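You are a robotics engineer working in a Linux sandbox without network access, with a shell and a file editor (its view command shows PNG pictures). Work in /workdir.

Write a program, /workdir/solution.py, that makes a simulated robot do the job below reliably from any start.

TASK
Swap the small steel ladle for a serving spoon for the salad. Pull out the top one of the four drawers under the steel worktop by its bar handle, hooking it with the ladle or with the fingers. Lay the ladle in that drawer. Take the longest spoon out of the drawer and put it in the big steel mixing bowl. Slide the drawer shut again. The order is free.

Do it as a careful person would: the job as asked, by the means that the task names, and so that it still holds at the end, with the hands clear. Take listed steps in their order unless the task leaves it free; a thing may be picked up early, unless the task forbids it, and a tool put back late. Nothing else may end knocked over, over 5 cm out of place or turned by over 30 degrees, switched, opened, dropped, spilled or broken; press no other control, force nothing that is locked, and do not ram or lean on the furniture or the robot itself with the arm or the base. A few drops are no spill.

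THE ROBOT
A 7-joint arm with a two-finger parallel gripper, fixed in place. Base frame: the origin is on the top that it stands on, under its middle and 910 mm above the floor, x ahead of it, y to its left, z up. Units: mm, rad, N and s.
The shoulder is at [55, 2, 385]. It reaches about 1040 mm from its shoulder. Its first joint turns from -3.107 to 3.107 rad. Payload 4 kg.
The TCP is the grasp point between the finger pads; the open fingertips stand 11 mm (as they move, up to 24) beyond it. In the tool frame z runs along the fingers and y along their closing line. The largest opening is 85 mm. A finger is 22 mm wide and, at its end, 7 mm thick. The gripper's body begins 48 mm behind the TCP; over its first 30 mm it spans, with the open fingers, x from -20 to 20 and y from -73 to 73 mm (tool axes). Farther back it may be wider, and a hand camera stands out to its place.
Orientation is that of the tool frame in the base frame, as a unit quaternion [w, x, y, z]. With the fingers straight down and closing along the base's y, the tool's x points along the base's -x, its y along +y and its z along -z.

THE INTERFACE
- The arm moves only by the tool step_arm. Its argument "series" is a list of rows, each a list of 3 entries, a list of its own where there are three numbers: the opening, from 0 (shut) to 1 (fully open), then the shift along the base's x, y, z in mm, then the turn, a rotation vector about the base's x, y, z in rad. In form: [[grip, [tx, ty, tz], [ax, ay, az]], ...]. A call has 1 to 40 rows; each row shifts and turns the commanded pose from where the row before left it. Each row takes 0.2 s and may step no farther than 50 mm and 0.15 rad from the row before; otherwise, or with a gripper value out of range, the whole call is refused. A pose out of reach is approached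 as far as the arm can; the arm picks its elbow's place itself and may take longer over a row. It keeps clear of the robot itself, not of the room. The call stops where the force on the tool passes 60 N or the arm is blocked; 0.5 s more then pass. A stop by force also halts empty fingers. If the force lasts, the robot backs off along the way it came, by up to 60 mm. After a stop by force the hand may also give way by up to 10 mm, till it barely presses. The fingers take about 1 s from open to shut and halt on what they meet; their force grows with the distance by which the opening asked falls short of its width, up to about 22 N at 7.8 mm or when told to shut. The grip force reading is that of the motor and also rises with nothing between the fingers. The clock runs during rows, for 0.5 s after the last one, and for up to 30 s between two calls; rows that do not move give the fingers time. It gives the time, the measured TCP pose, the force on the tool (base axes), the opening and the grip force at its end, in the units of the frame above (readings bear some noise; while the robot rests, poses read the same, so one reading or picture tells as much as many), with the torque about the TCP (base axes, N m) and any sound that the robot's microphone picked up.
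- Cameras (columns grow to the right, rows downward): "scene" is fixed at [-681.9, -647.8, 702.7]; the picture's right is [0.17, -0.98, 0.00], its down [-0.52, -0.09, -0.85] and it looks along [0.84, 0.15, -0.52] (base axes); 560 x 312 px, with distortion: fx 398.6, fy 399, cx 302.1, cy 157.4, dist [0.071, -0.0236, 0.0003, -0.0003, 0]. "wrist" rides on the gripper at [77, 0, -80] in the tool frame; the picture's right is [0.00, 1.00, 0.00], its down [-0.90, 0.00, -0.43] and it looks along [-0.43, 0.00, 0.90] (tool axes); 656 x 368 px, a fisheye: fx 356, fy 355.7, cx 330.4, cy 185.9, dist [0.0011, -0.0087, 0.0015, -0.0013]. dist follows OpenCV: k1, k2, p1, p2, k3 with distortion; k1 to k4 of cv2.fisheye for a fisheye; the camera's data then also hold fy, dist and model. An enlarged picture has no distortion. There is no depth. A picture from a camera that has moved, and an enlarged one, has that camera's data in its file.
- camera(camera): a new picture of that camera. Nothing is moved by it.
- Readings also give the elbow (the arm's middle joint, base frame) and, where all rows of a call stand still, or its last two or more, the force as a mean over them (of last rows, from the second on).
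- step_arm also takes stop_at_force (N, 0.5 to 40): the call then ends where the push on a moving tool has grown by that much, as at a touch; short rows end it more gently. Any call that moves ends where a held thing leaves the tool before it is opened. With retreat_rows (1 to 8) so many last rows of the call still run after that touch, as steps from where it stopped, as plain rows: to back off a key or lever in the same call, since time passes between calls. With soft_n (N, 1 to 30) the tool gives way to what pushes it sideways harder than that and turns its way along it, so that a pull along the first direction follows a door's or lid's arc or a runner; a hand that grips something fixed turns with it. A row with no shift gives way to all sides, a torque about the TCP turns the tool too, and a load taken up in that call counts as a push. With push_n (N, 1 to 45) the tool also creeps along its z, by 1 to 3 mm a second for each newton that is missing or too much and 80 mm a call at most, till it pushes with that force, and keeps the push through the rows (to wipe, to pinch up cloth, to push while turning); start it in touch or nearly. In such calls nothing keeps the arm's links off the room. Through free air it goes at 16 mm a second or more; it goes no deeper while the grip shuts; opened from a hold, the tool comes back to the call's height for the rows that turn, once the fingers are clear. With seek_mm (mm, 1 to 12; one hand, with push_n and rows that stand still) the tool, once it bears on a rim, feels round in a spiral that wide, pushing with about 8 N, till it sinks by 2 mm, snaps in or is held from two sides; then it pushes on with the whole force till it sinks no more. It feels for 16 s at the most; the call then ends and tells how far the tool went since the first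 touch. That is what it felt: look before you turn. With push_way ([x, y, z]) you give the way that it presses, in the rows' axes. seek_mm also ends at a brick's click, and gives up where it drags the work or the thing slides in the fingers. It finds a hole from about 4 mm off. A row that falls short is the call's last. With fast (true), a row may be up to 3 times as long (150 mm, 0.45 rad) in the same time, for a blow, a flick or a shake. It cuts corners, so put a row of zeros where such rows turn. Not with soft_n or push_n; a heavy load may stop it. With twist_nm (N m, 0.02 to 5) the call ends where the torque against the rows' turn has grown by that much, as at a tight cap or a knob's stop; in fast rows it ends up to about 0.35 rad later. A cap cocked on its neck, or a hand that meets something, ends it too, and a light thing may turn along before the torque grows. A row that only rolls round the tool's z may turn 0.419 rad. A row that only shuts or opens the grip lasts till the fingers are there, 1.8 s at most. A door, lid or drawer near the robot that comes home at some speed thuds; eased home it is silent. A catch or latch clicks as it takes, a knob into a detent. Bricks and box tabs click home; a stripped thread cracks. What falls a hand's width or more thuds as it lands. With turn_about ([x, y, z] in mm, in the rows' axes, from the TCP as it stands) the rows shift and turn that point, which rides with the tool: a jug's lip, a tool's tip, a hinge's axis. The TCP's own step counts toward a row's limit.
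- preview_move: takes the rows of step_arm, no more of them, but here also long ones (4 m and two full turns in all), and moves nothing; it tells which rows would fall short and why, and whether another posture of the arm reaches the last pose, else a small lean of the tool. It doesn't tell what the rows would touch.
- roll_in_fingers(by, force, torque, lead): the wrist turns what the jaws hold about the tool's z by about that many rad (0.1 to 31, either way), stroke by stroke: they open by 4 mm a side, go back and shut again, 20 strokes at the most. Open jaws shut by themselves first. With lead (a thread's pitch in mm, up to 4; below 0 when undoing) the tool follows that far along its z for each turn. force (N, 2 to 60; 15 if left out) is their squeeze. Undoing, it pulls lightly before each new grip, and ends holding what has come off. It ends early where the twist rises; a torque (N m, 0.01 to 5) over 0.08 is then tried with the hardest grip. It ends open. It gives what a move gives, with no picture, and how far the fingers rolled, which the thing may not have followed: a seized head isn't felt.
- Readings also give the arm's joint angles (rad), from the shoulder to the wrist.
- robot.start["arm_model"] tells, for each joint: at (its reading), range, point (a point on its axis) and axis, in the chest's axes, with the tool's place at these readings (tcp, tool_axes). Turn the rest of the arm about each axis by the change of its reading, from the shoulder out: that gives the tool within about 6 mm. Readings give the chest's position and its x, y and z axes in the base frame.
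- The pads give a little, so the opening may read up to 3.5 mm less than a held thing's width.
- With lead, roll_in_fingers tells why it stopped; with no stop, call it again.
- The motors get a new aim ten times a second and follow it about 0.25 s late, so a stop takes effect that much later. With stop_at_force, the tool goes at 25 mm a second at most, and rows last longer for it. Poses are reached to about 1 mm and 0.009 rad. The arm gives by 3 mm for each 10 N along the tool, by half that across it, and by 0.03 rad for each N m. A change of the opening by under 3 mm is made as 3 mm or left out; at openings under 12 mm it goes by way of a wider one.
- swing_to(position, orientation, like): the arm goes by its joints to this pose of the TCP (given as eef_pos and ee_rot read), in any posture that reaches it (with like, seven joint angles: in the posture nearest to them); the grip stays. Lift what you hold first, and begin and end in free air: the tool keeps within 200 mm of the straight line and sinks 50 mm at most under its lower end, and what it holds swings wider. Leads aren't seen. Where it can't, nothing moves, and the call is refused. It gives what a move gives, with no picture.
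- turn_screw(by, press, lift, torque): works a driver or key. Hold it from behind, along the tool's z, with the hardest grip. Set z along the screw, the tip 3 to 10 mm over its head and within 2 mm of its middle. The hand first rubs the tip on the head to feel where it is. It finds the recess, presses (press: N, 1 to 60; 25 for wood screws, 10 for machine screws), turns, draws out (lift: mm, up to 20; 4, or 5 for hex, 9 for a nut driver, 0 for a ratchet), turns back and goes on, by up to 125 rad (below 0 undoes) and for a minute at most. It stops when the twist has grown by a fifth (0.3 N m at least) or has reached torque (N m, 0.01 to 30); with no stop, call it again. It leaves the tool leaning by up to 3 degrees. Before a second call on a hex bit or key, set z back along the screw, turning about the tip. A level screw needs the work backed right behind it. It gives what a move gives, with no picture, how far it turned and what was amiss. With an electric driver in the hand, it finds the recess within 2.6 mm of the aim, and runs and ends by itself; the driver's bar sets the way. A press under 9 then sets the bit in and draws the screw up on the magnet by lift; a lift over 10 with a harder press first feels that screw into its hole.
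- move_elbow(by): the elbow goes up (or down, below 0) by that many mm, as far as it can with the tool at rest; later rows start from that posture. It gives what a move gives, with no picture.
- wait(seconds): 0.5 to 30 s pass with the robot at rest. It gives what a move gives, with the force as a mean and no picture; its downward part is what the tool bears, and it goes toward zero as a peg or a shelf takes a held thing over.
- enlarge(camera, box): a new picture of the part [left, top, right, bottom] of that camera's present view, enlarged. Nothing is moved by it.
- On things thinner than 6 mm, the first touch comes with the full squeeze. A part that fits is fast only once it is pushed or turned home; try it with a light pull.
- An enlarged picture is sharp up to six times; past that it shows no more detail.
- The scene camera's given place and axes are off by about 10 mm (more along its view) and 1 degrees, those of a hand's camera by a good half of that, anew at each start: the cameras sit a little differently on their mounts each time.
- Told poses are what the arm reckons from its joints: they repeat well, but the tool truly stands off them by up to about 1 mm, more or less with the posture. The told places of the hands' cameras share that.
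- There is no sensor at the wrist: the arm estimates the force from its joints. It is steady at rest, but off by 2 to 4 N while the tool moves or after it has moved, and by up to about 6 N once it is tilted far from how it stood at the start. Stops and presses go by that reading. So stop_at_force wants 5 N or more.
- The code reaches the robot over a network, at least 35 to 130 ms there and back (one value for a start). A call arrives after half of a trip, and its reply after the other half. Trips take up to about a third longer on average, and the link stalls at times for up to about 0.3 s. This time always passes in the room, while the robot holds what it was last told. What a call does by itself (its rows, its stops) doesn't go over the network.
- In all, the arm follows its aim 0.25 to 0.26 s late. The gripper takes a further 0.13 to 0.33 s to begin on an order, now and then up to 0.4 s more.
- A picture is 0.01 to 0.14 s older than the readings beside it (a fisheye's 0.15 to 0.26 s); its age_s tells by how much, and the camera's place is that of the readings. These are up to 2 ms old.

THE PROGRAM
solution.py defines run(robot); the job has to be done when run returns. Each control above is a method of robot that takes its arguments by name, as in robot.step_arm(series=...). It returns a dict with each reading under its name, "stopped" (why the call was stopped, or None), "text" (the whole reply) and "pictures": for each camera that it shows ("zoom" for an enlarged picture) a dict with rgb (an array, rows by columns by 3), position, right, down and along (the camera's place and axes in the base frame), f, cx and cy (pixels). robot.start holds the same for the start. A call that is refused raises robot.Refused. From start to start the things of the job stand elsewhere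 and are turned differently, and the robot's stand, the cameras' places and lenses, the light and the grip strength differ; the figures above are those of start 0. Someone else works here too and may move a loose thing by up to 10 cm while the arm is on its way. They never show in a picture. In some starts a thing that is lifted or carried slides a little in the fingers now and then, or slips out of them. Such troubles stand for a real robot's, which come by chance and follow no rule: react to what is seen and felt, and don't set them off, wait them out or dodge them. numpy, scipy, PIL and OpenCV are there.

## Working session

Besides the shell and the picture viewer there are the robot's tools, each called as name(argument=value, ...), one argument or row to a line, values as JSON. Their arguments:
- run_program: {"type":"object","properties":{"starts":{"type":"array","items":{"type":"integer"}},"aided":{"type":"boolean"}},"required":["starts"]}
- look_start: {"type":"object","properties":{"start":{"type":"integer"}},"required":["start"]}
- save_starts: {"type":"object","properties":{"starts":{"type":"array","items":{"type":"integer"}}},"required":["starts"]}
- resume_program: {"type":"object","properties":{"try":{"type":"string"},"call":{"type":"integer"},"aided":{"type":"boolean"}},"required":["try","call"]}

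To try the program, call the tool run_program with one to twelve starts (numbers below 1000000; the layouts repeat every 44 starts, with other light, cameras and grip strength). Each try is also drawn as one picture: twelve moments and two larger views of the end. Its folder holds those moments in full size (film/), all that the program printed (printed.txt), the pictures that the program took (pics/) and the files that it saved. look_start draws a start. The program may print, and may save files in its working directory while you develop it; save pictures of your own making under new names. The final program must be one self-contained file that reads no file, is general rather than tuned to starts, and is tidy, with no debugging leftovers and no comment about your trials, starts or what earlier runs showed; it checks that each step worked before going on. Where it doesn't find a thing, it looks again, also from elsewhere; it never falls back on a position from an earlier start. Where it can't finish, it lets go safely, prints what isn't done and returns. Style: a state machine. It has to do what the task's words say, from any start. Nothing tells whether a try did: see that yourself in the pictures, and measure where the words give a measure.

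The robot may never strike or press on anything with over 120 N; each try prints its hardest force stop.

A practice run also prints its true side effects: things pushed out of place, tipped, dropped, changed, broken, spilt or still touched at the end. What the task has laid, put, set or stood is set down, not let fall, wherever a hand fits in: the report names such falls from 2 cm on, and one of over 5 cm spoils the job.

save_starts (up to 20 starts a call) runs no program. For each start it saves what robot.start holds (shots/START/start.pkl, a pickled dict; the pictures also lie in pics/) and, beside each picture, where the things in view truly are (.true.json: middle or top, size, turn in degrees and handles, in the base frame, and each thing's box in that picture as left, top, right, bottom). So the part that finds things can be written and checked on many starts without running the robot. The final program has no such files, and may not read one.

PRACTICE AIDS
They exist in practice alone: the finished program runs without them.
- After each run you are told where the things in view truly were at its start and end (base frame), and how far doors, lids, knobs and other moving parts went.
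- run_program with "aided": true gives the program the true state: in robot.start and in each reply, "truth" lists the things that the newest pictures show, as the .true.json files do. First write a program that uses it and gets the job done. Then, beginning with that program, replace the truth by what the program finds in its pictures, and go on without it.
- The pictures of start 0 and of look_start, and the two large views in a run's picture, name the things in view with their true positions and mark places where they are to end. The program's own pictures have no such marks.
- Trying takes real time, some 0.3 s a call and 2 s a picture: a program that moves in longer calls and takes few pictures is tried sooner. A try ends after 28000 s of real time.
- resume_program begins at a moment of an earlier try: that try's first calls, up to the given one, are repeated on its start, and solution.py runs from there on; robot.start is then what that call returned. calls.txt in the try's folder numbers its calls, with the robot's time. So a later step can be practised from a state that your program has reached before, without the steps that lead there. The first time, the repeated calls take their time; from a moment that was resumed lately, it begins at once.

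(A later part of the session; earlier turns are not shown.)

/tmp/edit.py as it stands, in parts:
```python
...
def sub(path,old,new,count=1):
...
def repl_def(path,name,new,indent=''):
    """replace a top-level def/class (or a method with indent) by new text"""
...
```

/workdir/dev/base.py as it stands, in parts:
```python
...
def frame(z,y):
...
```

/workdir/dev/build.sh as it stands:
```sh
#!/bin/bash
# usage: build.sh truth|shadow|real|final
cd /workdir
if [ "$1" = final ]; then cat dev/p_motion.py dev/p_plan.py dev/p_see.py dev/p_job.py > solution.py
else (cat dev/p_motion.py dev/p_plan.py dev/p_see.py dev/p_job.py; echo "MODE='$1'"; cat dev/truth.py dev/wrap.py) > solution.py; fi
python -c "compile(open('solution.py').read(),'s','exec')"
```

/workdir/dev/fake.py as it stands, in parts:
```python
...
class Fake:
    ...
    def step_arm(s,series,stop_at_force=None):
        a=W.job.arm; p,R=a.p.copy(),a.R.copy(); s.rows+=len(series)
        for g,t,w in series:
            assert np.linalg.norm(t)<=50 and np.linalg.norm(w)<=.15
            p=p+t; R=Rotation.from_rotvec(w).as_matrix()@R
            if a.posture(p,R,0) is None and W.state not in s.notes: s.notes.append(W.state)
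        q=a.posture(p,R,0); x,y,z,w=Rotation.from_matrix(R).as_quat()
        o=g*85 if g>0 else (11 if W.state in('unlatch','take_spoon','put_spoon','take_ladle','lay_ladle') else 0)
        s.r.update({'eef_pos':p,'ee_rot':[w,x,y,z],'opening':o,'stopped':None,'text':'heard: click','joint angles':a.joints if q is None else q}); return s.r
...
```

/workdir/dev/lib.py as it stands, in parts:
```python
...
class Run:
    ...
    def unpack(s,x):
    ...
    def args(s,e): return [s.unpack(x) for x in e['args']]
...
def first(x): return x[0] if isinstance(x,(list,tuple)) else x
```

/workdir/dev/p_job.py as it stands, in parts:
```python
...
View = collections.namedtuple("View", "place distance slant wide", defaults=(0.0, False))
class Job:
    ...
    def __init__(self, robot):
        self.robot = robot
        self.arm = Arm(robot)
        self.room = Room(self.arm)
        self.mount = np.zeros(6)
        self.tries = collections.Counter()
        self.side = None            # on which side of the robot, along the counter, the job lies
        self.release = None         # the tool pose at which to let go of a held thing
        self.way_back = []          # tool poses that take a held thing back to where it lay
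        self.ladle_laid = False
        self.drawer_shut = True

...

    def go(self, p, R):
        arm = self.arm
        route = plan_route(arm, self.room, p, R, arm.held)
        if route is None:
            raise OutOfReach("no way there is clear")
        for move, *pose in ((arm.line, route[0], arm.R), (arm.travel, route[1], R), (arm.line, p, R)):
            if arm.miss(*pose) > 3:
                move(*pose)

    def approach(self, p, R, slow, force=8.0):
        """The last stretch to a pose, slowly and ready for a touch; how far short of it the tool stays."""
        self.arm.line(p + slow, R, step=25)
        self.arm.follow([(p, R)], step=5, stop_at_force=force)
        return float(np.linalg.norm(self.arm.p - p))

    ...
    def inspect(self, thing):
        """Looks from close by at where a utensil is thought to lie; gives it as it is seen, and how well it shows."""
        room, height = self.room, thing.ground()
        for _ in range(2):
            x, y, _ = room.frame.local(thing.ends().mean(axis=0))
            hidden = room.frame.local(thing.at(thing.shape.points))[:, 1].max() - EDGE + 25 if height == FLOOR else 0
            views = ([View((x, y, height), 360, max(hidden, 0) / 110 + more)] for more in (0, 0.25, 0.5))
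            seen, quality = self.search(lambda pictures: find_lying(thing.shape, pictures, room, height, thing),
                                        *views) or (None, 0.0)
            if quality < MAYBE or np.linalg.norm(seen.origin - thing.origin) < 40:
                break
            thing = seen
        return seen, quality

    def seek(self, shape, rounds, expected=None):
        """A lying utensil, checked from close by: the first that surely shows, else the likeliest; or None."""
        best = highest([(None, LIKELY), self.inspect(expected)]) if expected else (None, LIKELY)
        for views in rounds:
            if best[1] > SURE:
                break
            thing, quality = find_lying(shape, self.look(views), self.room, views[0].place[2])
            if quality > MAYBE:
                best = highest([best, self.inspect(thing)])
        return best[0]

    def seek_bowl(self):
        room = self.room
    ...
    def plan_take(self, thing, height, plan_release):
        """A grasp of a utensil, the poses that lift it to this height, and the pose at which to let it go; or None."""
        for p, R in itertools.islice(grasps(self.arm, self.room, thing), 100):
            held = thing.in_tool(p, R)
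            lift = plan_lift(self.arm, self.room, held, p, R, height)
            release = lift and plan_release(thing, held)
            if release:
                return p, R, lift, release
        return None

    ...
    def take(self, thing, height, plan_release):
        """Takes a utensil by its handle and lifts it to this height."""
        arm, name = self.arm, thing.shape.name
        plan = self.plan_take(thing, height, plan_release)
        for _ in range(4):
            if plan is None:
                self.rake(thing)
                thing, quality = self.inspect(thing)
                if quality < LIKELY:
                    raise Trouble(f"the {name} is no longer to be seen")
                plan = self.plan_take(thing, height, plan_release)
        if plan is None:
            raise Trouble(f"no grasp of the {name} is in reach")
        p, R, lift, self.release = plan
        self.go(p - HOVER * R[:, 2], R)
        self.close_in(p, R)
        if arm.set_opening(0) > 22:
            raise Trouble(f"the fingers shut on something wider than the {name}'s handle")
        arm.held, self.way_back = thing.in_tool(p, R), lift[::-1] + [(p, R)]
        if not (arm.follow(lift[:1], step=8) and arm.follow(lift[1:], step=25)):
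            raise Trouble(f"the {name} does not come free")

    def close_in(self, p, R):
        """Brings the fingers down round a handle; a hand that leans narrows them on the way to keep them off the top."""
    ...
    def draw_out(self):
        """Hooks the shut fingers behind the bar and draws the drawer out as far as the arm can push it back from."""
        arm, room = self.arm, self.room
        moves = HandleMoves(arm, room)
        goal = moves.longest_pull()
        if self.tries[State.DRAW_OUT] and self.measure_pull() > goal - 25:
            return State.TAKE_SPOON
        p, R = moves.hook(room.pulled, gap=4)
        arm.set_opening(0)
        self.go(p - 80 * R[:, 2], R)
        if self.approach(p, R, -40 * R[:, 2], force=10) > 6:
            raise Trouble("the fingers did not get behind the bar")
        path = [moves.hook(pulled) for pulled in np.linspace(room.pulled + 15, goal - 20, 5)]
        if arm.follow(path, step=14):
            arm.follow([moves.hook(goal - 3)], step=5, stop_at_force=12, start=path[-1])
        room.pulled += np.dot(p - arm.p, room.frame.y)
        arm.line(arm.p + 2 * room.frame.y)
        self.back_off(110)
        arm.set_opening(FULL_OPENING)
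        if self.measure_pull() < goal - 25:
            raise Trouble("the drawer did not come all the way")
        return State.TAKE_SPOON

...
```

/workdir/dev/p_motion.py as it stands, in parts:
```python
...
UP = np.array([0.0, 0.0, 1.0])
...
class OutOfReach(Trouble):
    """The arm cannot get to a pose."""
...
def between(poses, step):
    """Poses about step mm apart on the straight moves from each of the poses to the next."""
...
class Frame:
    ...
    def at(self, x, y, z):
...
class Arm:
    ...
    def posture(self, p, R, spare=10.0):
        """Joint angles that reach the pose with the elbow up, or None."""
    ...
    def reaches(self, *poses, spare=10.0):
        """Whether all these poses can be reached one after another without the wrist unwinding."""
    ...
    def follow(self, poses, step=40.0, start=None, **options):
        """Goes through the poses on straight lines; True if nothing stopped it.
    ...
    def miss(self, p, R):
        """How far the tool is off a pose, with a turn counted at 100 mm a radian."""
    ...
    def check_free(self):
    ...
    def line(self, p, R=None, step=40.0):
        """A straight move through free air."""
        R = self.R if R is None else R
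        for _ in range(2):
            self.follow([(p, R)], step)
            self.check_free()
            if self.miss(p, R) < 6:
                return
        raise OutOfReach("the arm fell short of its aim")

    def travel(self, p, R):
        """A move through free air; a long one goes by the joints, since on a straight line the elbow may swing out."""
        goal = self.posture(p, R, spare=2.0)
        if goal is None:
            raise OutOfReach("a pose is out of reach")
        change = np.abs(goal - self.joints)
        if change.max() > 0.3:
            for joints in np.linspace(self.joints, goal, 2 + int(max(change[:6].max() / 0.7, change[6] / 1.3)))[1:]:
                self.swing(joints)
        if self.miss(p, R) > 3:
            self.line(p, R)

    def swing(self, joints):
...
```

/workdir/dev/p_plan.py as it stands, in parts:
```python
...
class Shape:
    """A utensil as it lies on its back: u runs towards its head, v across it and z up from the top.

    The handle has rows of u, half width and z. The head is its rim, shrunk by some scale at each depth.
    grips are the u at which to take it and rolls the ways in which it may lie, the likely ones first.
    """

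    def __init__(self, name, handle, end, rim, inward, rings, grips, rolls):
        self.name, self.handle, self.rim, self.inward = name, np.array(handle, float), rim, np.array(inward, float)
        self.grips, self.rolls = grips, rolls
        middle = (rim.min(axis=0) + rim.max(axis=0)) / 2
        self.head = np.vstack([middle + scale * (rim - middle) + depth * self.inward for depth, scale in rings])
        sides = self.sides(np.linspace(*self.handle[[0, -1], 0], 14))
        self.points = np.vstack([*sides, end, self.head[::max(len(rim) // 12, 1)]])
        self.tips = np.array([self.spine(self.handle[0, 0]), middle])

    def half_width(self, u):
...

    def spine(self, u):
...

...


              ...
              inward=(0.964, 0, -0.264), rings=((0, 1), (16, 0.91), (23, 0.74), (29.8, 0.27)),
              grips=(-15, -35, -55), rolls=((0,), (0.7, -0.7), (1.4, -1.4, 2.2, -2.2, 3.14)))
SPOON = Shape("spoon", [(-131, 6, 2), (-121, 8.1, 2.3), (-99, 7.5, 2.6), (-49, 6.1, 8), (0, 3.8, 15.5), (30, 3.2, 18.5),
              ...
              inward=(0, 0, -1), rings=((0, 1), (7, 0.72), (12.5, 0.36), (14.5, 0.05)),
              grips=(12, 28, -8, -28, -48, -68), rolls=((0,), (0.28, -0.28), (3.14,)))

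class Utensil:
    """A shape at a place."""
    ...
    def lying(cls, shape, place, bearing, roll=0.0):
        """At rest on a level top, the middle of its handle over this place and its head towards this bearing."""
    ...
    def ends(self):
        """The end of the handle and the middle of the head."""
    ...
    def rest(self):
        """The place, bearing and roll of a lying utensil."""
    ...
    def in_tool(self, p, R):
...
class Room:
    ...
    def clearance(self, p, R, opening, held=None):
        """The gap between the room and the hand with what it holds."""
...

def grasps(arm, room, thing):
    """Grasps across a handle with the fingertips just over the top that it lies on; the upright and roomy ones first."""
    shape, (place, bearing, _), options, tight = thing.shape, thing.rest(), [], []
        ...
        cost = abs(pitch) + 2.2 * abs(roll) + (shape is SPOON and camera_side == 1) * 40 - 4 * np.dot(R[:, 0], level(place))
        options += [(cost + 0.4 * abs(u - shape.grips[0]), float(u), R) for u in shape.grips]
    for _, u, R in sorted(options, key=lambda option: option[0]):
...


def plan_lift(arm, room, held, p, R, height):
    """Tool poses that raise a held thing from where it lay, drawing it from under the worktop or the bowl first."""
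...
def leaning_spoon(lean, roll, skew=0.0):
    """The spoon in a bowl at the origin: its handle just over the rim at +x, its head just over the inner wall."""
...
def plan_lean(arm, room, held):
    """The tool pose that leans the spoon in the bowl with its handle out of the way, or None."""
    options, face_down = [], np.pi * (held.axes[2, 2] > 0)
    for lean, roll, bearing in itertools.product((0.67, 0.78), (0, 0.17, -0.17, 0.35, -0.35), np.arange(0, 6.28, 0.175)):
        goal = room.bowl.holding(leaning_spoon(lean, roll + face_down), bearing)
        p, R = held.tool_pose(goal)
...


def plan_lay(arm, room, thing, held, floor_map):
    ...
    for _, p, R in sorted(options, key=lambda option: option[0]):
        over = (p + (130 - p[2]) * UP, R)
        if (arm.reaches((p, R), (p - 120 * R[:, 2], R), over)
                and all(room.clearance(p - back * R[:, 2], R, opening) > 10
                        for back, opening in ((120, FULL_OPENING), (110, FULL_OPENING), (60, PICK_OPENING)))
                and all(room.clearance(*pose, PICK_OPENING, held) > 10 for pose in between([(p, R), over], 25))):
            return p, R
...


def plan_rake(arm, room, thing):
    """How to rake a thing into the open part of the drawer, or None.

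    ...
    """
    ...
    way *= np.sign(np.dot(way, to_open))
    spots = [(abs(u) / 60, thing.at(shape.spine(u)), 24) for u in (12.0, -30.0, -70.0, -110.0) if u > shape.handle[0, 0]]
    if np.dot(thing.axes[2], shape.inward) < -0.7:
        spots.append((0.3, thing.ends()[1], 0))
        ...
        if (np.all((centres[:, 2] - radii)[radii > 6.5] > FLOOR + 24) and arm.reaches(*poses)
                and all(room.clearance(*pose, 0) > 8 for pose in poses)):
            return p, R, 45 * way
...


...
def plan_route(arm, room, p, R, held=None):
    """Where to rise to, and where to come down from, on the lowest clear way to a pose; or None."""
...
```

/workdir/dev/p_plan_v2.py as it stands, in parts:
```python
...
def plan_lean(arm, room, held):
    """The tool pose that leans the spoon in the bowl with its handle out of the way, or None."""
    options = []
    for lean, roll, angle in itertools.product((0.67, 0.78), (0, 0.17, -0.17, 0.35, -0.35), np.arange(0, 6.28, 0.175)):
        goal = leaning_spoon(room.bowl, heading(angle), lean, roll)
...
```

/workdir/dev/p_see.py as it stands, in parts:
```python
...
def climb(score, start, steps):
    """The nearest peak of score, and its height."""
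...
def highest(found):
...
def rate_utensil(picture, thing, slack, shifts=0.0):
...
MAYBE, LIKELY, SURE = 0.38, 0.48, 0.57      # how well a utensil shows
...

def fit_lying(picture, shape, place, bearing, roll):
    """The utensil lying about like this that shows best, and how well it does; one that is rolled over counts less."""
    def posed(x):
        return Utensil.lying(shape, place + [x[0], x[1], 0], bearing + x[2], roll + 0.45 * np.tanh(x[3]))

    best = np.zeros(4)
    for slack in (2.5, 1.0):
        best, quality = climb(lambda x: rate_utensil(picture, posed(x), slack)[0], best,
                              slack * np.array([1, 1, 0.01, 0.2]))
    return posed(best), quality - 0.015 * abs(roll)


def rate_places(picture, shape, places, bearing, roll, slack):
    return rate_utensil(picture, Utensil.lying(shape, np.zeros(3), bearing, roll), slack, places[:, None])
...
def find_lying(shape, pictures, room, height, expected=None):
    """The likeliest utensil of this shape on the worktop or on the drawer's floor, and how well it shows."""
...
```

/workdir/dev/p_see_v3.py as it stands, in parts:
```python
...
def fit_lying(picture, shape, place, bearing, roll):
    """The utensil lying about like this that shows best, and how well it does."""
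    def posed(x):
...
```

View /workdir/dev/m.png

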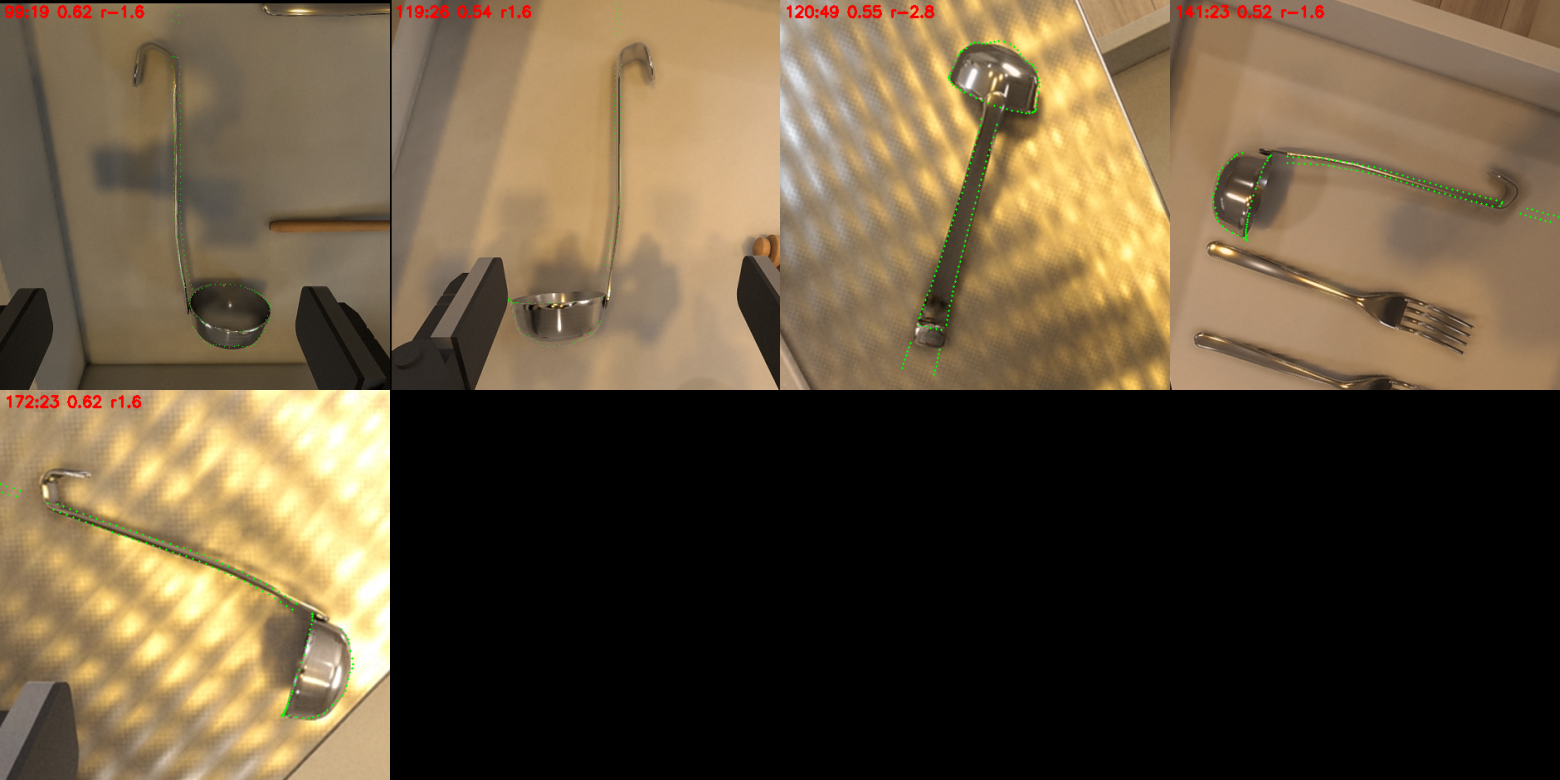

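```bash
cd /workdir/dev; export OMP_NUM_THREADS=1; cat > /tmp/e.py <<'E'
exec(open('/workdir/dev/edit.py').read())
repl_def(S,'fit_lying','''def fit_lying(picture, shape, place, bearing, roll):
    """The utensil lying about like this that shows best, and how well it does; one that is rolled counts a little less."""
    def posed(x):
        return Utensil.lying(shape, place + [x[0], x[1], 0], bearing + x[2], roll + 0.45 * np.tanh(x[3]))

    def rate(x, slack):
        return rate_utensil(picture, posed(x), slack)[0] - shape.roll_cost * min(abs(roll + 0.45 * np.tanh(x[3])), 0.8)

    best = np.zeros(4)
    for slack in (2.5, 1.0):
        best, quality = climb(lambda x: rate(x, slack), best, slack * np.array([1, 1, 0.01, 0.2]))
    return posed(best), quality
''')
sub(P,"rings, grips, rolls):","rings, grips, rolls, roll_cost):")
sub(P,"self.grips, self.rolls = grips, rolls","self.grips, self.rolls, self.roll_cost = grips, rolls, roll_cost")
sub(P,"(1.4, -1.4, 2.2, -2.2, 3.14)))","(1.4, -1.4, 2.2, -2.2, 3.14)), roll_cost=0.01)")
sub(P,"(0.28, -0.28), (3.14,)))","(0.28, -0.28), (3.14,)), roll_cost=0.1)")
sub(P,"""    grips are the u at which to take it and rolls the ways in which it may lie, the likely ones first.""","""    grips are the u at which to take it and rolls the ways in which it may lie, the likely ones first. roll_cost
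    tells how much a radian of roll counts against what a picture shows.""")
sub(S,"that shows best, and how well it does; one that is rolled counts a little less.","that shows best, and how well it does.")
sub(P,"""    spots = [(abs(u) / 60, thing.at(shape.spine(u)), 24) for u in (12.0, -30.0, -70.0, -110.0) if u > shape.handle[0, 0]]
""","""    spots = [(abs(u) / 60 + (24 - behind) / 4, thing.at(shape.spine(u)), behind)
             for u in np.linspace(12, shape.handle[0, 0] + 15, 4) for behind in (24, 16)]
""")
sub(P,"all(room.clearance(*pose, 0) > 8 for pose in poses)","all(room.clearance(*pose, 0) > 7 for pose in poses)")
repl_def(J,'go','''    def go(self, p, R):
        """Rises as far as need be, goes across and comes down. The way across is planned anew from the raised posture."""
        arm = self.arm
        for _ in range(4):
            route = plan_route(arm, self.room, p, R, arm.held)
            if route is None:
                break
            if arm.miss(route[0], arm.R) < 8:
                arm.travel(route[1], R)
                arm.line(p, R)
                return
            arm.line(route[0])
        raise OutOfReach("no way there is clear")
''','    ')
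sub(M,'''        R = self.R if R is None else R
        for _ in range(2):
            self.follow([(p, R)], step)
            self.check_free()
            if self.miss(p, R) < 6:
                return
        raise OutOfReach("the arm fell short of its aim")
''','''        R = self.R if R is None else R
        for allowed in (3, 6):
            if self.miss(p, R) > allowed:
                self.follow([(p, R)], step)
                self.check_free()
        if self.miss(p, R) > 6:
            raise OutOfReach("the arm fell short of its aim")
''')
sub(M,'''        if self.miss(p, R) > 3:
            self.line(p, R)
''','''        self.line(p, R)
''')
sub(J,"        arm.line(arm.p + 2 * room.frame.y)\n","        arm.follow([(arm.p + 2 * room.frame.y, arm.R)])\n")
sub(J,"""            views = ([View((x, y, height), 360, max(hidden, 0) / 110 + more)] for more in (0, 0.25, 0.5))
""","""            slant = max(hidden, 0) / 110 + 0.1 * (sum(self.tries.values()) % 3)
            views = ([View((x, y, height), 360, slant + more)] for more in (0, 0.25, 0.5))
""")
sub(J,"""            if quality > MAYBE:
                best = highest([best, self.inspect(thing)])
""","""            if quality > MAYBE:
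                seen, close = self.inspect(thing)
                agrees = close > MAYBE and np.abs(seen.ends() - thing.ends()).max() < 15
                best = highest([best, (seen, max(close, quality) if agrees else close)])
""")
E
python3 /tmp/e.py
cat > /tmp/g.py <<'E'
exec(open('/workdir/dev/lib.py').read())
for r,ids in(('025_start177',(15,21,22,24,26)),('025_start181',(13,19)),('024_start137',(13,14,50))):
  R=Run(r)
  for i in ids:
    e=R.finds[i]; R.mount=e['mount']; A=R.args(e); room=A[2]; tr=first(R.unpack(e['true']))
    for nm,g in(('new',find_lying(*A)[0]),('old',first(R.unpack(e['got'])))):
        G=list(itertools.islice(grasps(R.arm,room,g),30)); lifts=[plan_lift(R.arm,room,g.in_tool(p,Q),p,Q,170) for p,Q in G]; leans=[plan_lean(R.arm,room,g.in_tool(p,Q)) for (p,Q),l in zip(G[:8],lifts) if l]
        k=plan_rake(R.arm,room,g)
        print(r,i,nm,round(g.rest()[2],2),((g.ends()-tr.ends())@R.F.axes)[:,:2].round().tolist(),'grasps',len(G),'lifts',sum(l is not None for l in lifts),'leans',sum(l is not None for l in leans),'rake',k and ((k[0]+24*k[1][:,2]-tr.origin)@tr.axes).round())
E
timeout 550 python3 /tmp/g.py
```

```text
025_start177 15 new -3.08 [[2.0, 4.0], [1.0, 10.0]] grasps 0 lifts 0 leans 0 rake None
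025_start177 15 old -3.06 [[3.0, 4.0], [2.0, 10.0]] grasps 0 lifts 0 leans 0 rake None
025_start177 21 new -0.3 [[0.0, 2.0], [1.0, -0.0]] grasps 12 lifts 0 leans 0 rake [94. -4. 10.]
025_start177 21 old -0.29 [[1.0, 2.0], [1.0, -0.0]] grasps 8 lifts 0 leans 0 rake [94. -4. 10.]
025_start177 22 new -2.99 [[-1.0, -0.0], [-4.0, 11.0]] grasps 0 lifts 0 leans 0 rake [ 13. -32.  15.]
025_start177 22 old -2.98 [[1.0, 0.0], [-2.0, 11.0]] grasps 0 lifts 0 leans 0 rake [ 11. -32.  15.]
025_start177 24 new 0.23 [[2.0, 1.0], [3.0, 3.0]] grasps 30 lifts 30 leans 8 rake [93. -7.  8.]
025_start177 24 old -2.86 [[-0.0, 2.0], [0.0, 5.0]] grasps 0 lifts 0 leans 0 rake [ 12. -27.  10.]
025_start177 26 new -0.0 [[3.0, 5.0], [-0.0, -2.0]] grasps 30 lifts 30 leans 8 rake None
025_start177 26 old 0.43 [[3.0, 2.0], [2.0, 0.0]] grasps 30 lifts 30 leans 8 rake None
025_start181 13 new 0.31 [[0.0, -2.0], [-2.0, 3.0]] grasps 0 lifts 0 leans 0 rake [-118.   27.   -3.]
025_start181 13 old -3.1 [[0.0, 6.0], [-3.0, 15.0]] grasps 0 lifts 0 leans 0 rake [-116.   31.   -4.]
025_start181 19 new 0.3 [[1.0, -2.0], [-1.0, 4.0]] grasps 0 lifts 0 leans 0 rake [-117.   27.   -3.]
025_start181 19 old -3.09 [[-0.0, 6.0], [-3.0, 15.0]] grasps 0 lifts 0 leans 0 rake [-117.   31.   -4.]
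024_start137 13 new 0.01 [[3.0, 1.0], [0.0, 8.0]] grasps 0 lifts 0 leans 0 rake [-115.   27.    8.]
024_start137 13 old -3.09 [[2.0, 3.0], [-1.0, 12.0]] grasps 0 lifts 0 leans 0 rake [-116.   28.    8.]
024_start137 14 new 0.15 [[4.0, 0.0], [-1.0, 10.0]] grasps 2 lifts 0 leans 0 rake [-26.  33.   6.]
024_start137 14 old -3.11 [[6.0, 3.0], [-1.0, 15.0]] grasps 0 lifts 0 leans 0 rake [-29.  30.   6.]
024_start137 50 new -0.02 [[5.0, 1.0], [-2.0, 12.0]] grasps 0 lifts 0 leans 0 rake [-26.  34.   6.]
024_start137 50 old -0.07 [[4.0, -1.0], [-3.0, 11.0]] grasps 0 lifts 0 leans 0 rake [-27.  33.   6.]
```

```bash
cd /workdir/dev; export OMP_NUM_THREADS=1; cat > /tmp/e.py <<'E'
exec(open('/workdir/dev/edit.py').read())
sub(P,"grips=(12, 28, -8, -28, -48, -68), rolls=((0,), (0.28, -0.28), (3.14,)),","grips=(12, -28, 28, -8, -48, -68), rolls=((0,), (0.28, -0.28)),")
sub(P,"""    options, face_down = [], np.pi * (held.axes[2, 2] > 0)
""","""    options = []
""")
sub(P,"leaning_spoon(lean, roll + face_down)","leaning_spoon(lean, roll)")
sub(P,'''def grasps(arm, room, thing):
    """Grasps across a handle with the fingertips just over the top that it lies on; the upright and roomy ones first."""''','''def grasps(arm, room, thing, grip):
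    """Grasps across a handle with the fingertips just over the top that it lies on.

    Those that are upright, roomy and near the place grip on the handle come first.
    """''')
sub(P,"abs(u - shape.grips[0])","abs(u - grip)")
sub(J,"""        for p, R in itertools.islice(grasps(self.arm, self.room, thing), 100):""","""        grip = thing.shape.grips[self.takes[thing.shape] % 2]
        for p, R in itertools.islice(grasps(self.arm, self.room, thing, grip), 100):""")
sub(J,"""        self.close_in(p, R)
""","""        self.takes[thing.shape] += 1
        self.close_in(p, R)
""")
sub(J,"""        self.tries = collections.Counter()
""","""        self.tries = collections.Counter()      # how often each state ran into trouble
        self.takes = collections.Counter()      # how often the fingers went for each utensil
""")
sub(S,"min(abs(roll + 0.45 * np.tanh(x[3])), 0.8)","abs(roll + 0.45 * np.tanh(x[3]))")
E
python3 /tmp/e.py; sed -i 's/grasps(R.arm,room,g)/grasps(R.arm,room,g,12)/; s/for nm,g in.*/for nm,g in(("new",find_lying(*A)[0]),):/' /tmp/g.py; sed -i 's/(13,19))/(13,)),("024_start133",(13,14,23)),("024_start161",(19,))/' /tmp/g.py; timeout 550 python3 /tmp/g.py & timeout 550 python3 fake.py "[1,5,40,41,0]"; wait
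```

```text
1 ['Done.'] [('drag', [-126.0, 2.0, -120.0], [-0.1, 0.5, -0.9], [0.1, -0.8, -0.5])] 1140 10
5 ['Done.'] [('drag', [-135.0, 18.0, -124.0], [0.0, 0.6, -0.8], [0.4, -0.7, -0.6]), ('drag', [-87.0, 10.0, -123.0], [-0.0, 0.6, -0.8], [0.5, -0.7, -0.5]), ('drag', [-43.0, 8.0, -124.0], [0.2, 0.6, -0.8], [0.5, -0.8, -0.4])] 1211 23
40 ['Done.'] [] 1061 4
41 ['Done.'] ['lay_ladle'] 1027 4
0 ['Done.'] [] 1046 8
025_start177 15 new -0.0 [[2.0, 1.0], [2.0, 6.0]] grasps 0 lifts 0 leans 0 rake [ 92. -10.  12.]
025_start177 21 new -0.3 [[0.0, 2.0], [1.0, -0.0]] grasps 12 lifts 0 leans 0 rake [94. -4. 10.]
025_start177 22 new 0.1 [[1.0, 4.0], [1.0, 6.0]] grasps 30 lifts 20 leans 1 rake [ 93. -10.  10.]
025_start177 24 new 0.23 [[2.0, 1.0], [3.0, 3.0]] grasps 30 lifts 30 leans 8 rake [93. -7.  8.]
025_start177 26 new -0.0 [[3.0, 5.0], [-0.0, -2.0]] grasps 30 lifts 30 leans 8 rake None
025_start181 13 new 0.31 [[0.0, -2.0], [-2.0, 3.0]] grasps 0 lifts 0 leans 0 rake [-118.   27.   -3.]
024_start133 13 new -0.04 [[-1.0, 0.0], [-2.0, 5.0]] grasps 0 lifts 0 leans 0 rake [96. -9. 10.]
024_start133 14 new 0.0 [[-1.0, 3.0], [-1.0, 6.0]] grasps 0 lifts 0 leans 0 rake [ 95. -10.  11.]
024_start133 23 new 0.27 [[-0.0, -0.0], [-1.0, 6.0]] grasps 30 lifts 30 leans 7 rake [ 95. -10.   9.]
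024_start161 19 new 0.34 [[1.0, 8.0], [-3.0, 8.0]] grasps 2 lifts 2 leans 0 rake [88.  1. 13.]
024_start137 13 new 0.01 [[3.0, 1.0], [0.0, 8.0]] grasps 0 lifts 0 leans 0 rake [-115.   27.    8.]
024_start137 14 new 0.15 [[4.0, 0.0], [-1.0, 10.0]] grasps 2 lifts 0 leans 0 rake [-26.  33.   6.]
024_start137 50 new -0.02 [[5.0, 1.0], [-2.0, 12.0]] grasps 0 lifts 0 leans 0 rake [-26.  34.   6.]
```

```bash
cd /workdir/dev; export OMP_NUM_THREADS=1; sed -i "s/s.notes.append(W.state)$/s.notes.append(W.state); s.notes.append(np.round(a.joints,2).tolist())/" fake.py; (timeout 570 python3 fake.py "range(0,44,2)" > /tmp/f0 & timeout 570 python3 fake.py "range(1,44,2)" > /tmp/f1; wait); cat /tmp/f0 /tmp/f1 | grep -v "\['Done.'\] \[\]" | cut -c1-300; cat /tmp/f0 /tmp/f1 | wc -l; ./build.sh shadow
```

```text
1 ['Done.'] [('drag', [-126.0, 2.0, -120.0], [-0.1, 0.5, -0.9], [0.1, -0.8, -0.5])] 1140 11
5 ['Done.'] [('drag', [-135.0, 18.0, -124.0], [0.0, 0.6, -0.8], [0.4, -0.7, -0.6]), ('drag', [-87.0, 10.0, -123.0], [-0.0, 0.6, -0.8], [0.5, -0.7, -0.5]), ('drag', [-43.0, 8.0, -124.0], [0.2, 0.6, -0.8], [0.5, -0.8, -0.4])] 1211 23
21 ['Done.'] ['lay_ladle', [0.24, 1.45, 0.0, 1.17, -0.97, 0.26, 1.46]] 974 5
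41 ['Done.'] ['lay_ladle', [0.54, 1.45, 0.0, 1.17, 0.86, 0.26, -0.27]] 1027 4
44
```

```bash
cd /workdir/dev; export OMP_NUM_THREADS=1; cat > /tmp/e.py <<'E'
exec(open('/workdir/dev/edit.py').read())
sub(P,"""        over = (p + (130 - p[2]) * UP, R)
        if (arm.reaches((p, R), (p - 120 * R[:, 2], R), over)
""","""        above = list(between([(p, R), (p + (130 - p[2]) * UP, R)], 25))
        if (arm.reaches((p - 120 * R[:, 2], R), (p, R), *above)
""")
sub(P,"for pose in between([(p, R), over], 25))):","for pose in above)):")
E
python3 /tmp/e.py; timeout 500 python3 fake.py "[21,41,1,33,13]" | cut -c1-200; ./build.sh shadow
```

```text
21 ['Done.'] ['lay_ladle', [0.24, 1.45, 0.0, 1.17, -0.97, 0.26, 1.46]] 974 4
41 ['Done.'] ['lay_ladle', [0.54, 1.45, 0.0, 1.17, 0.86, 0.26, -0.27]] 1027 4
1 ['Done.'] [('drag', [-126.0, 2.0, -120.0], [-0.1, 0.5, -0.9], [0.1, -0.8, -0.5])] 1140 11
33 ['Done.'] [] 995 5
13 ['Done.'] [] 1014 7
```

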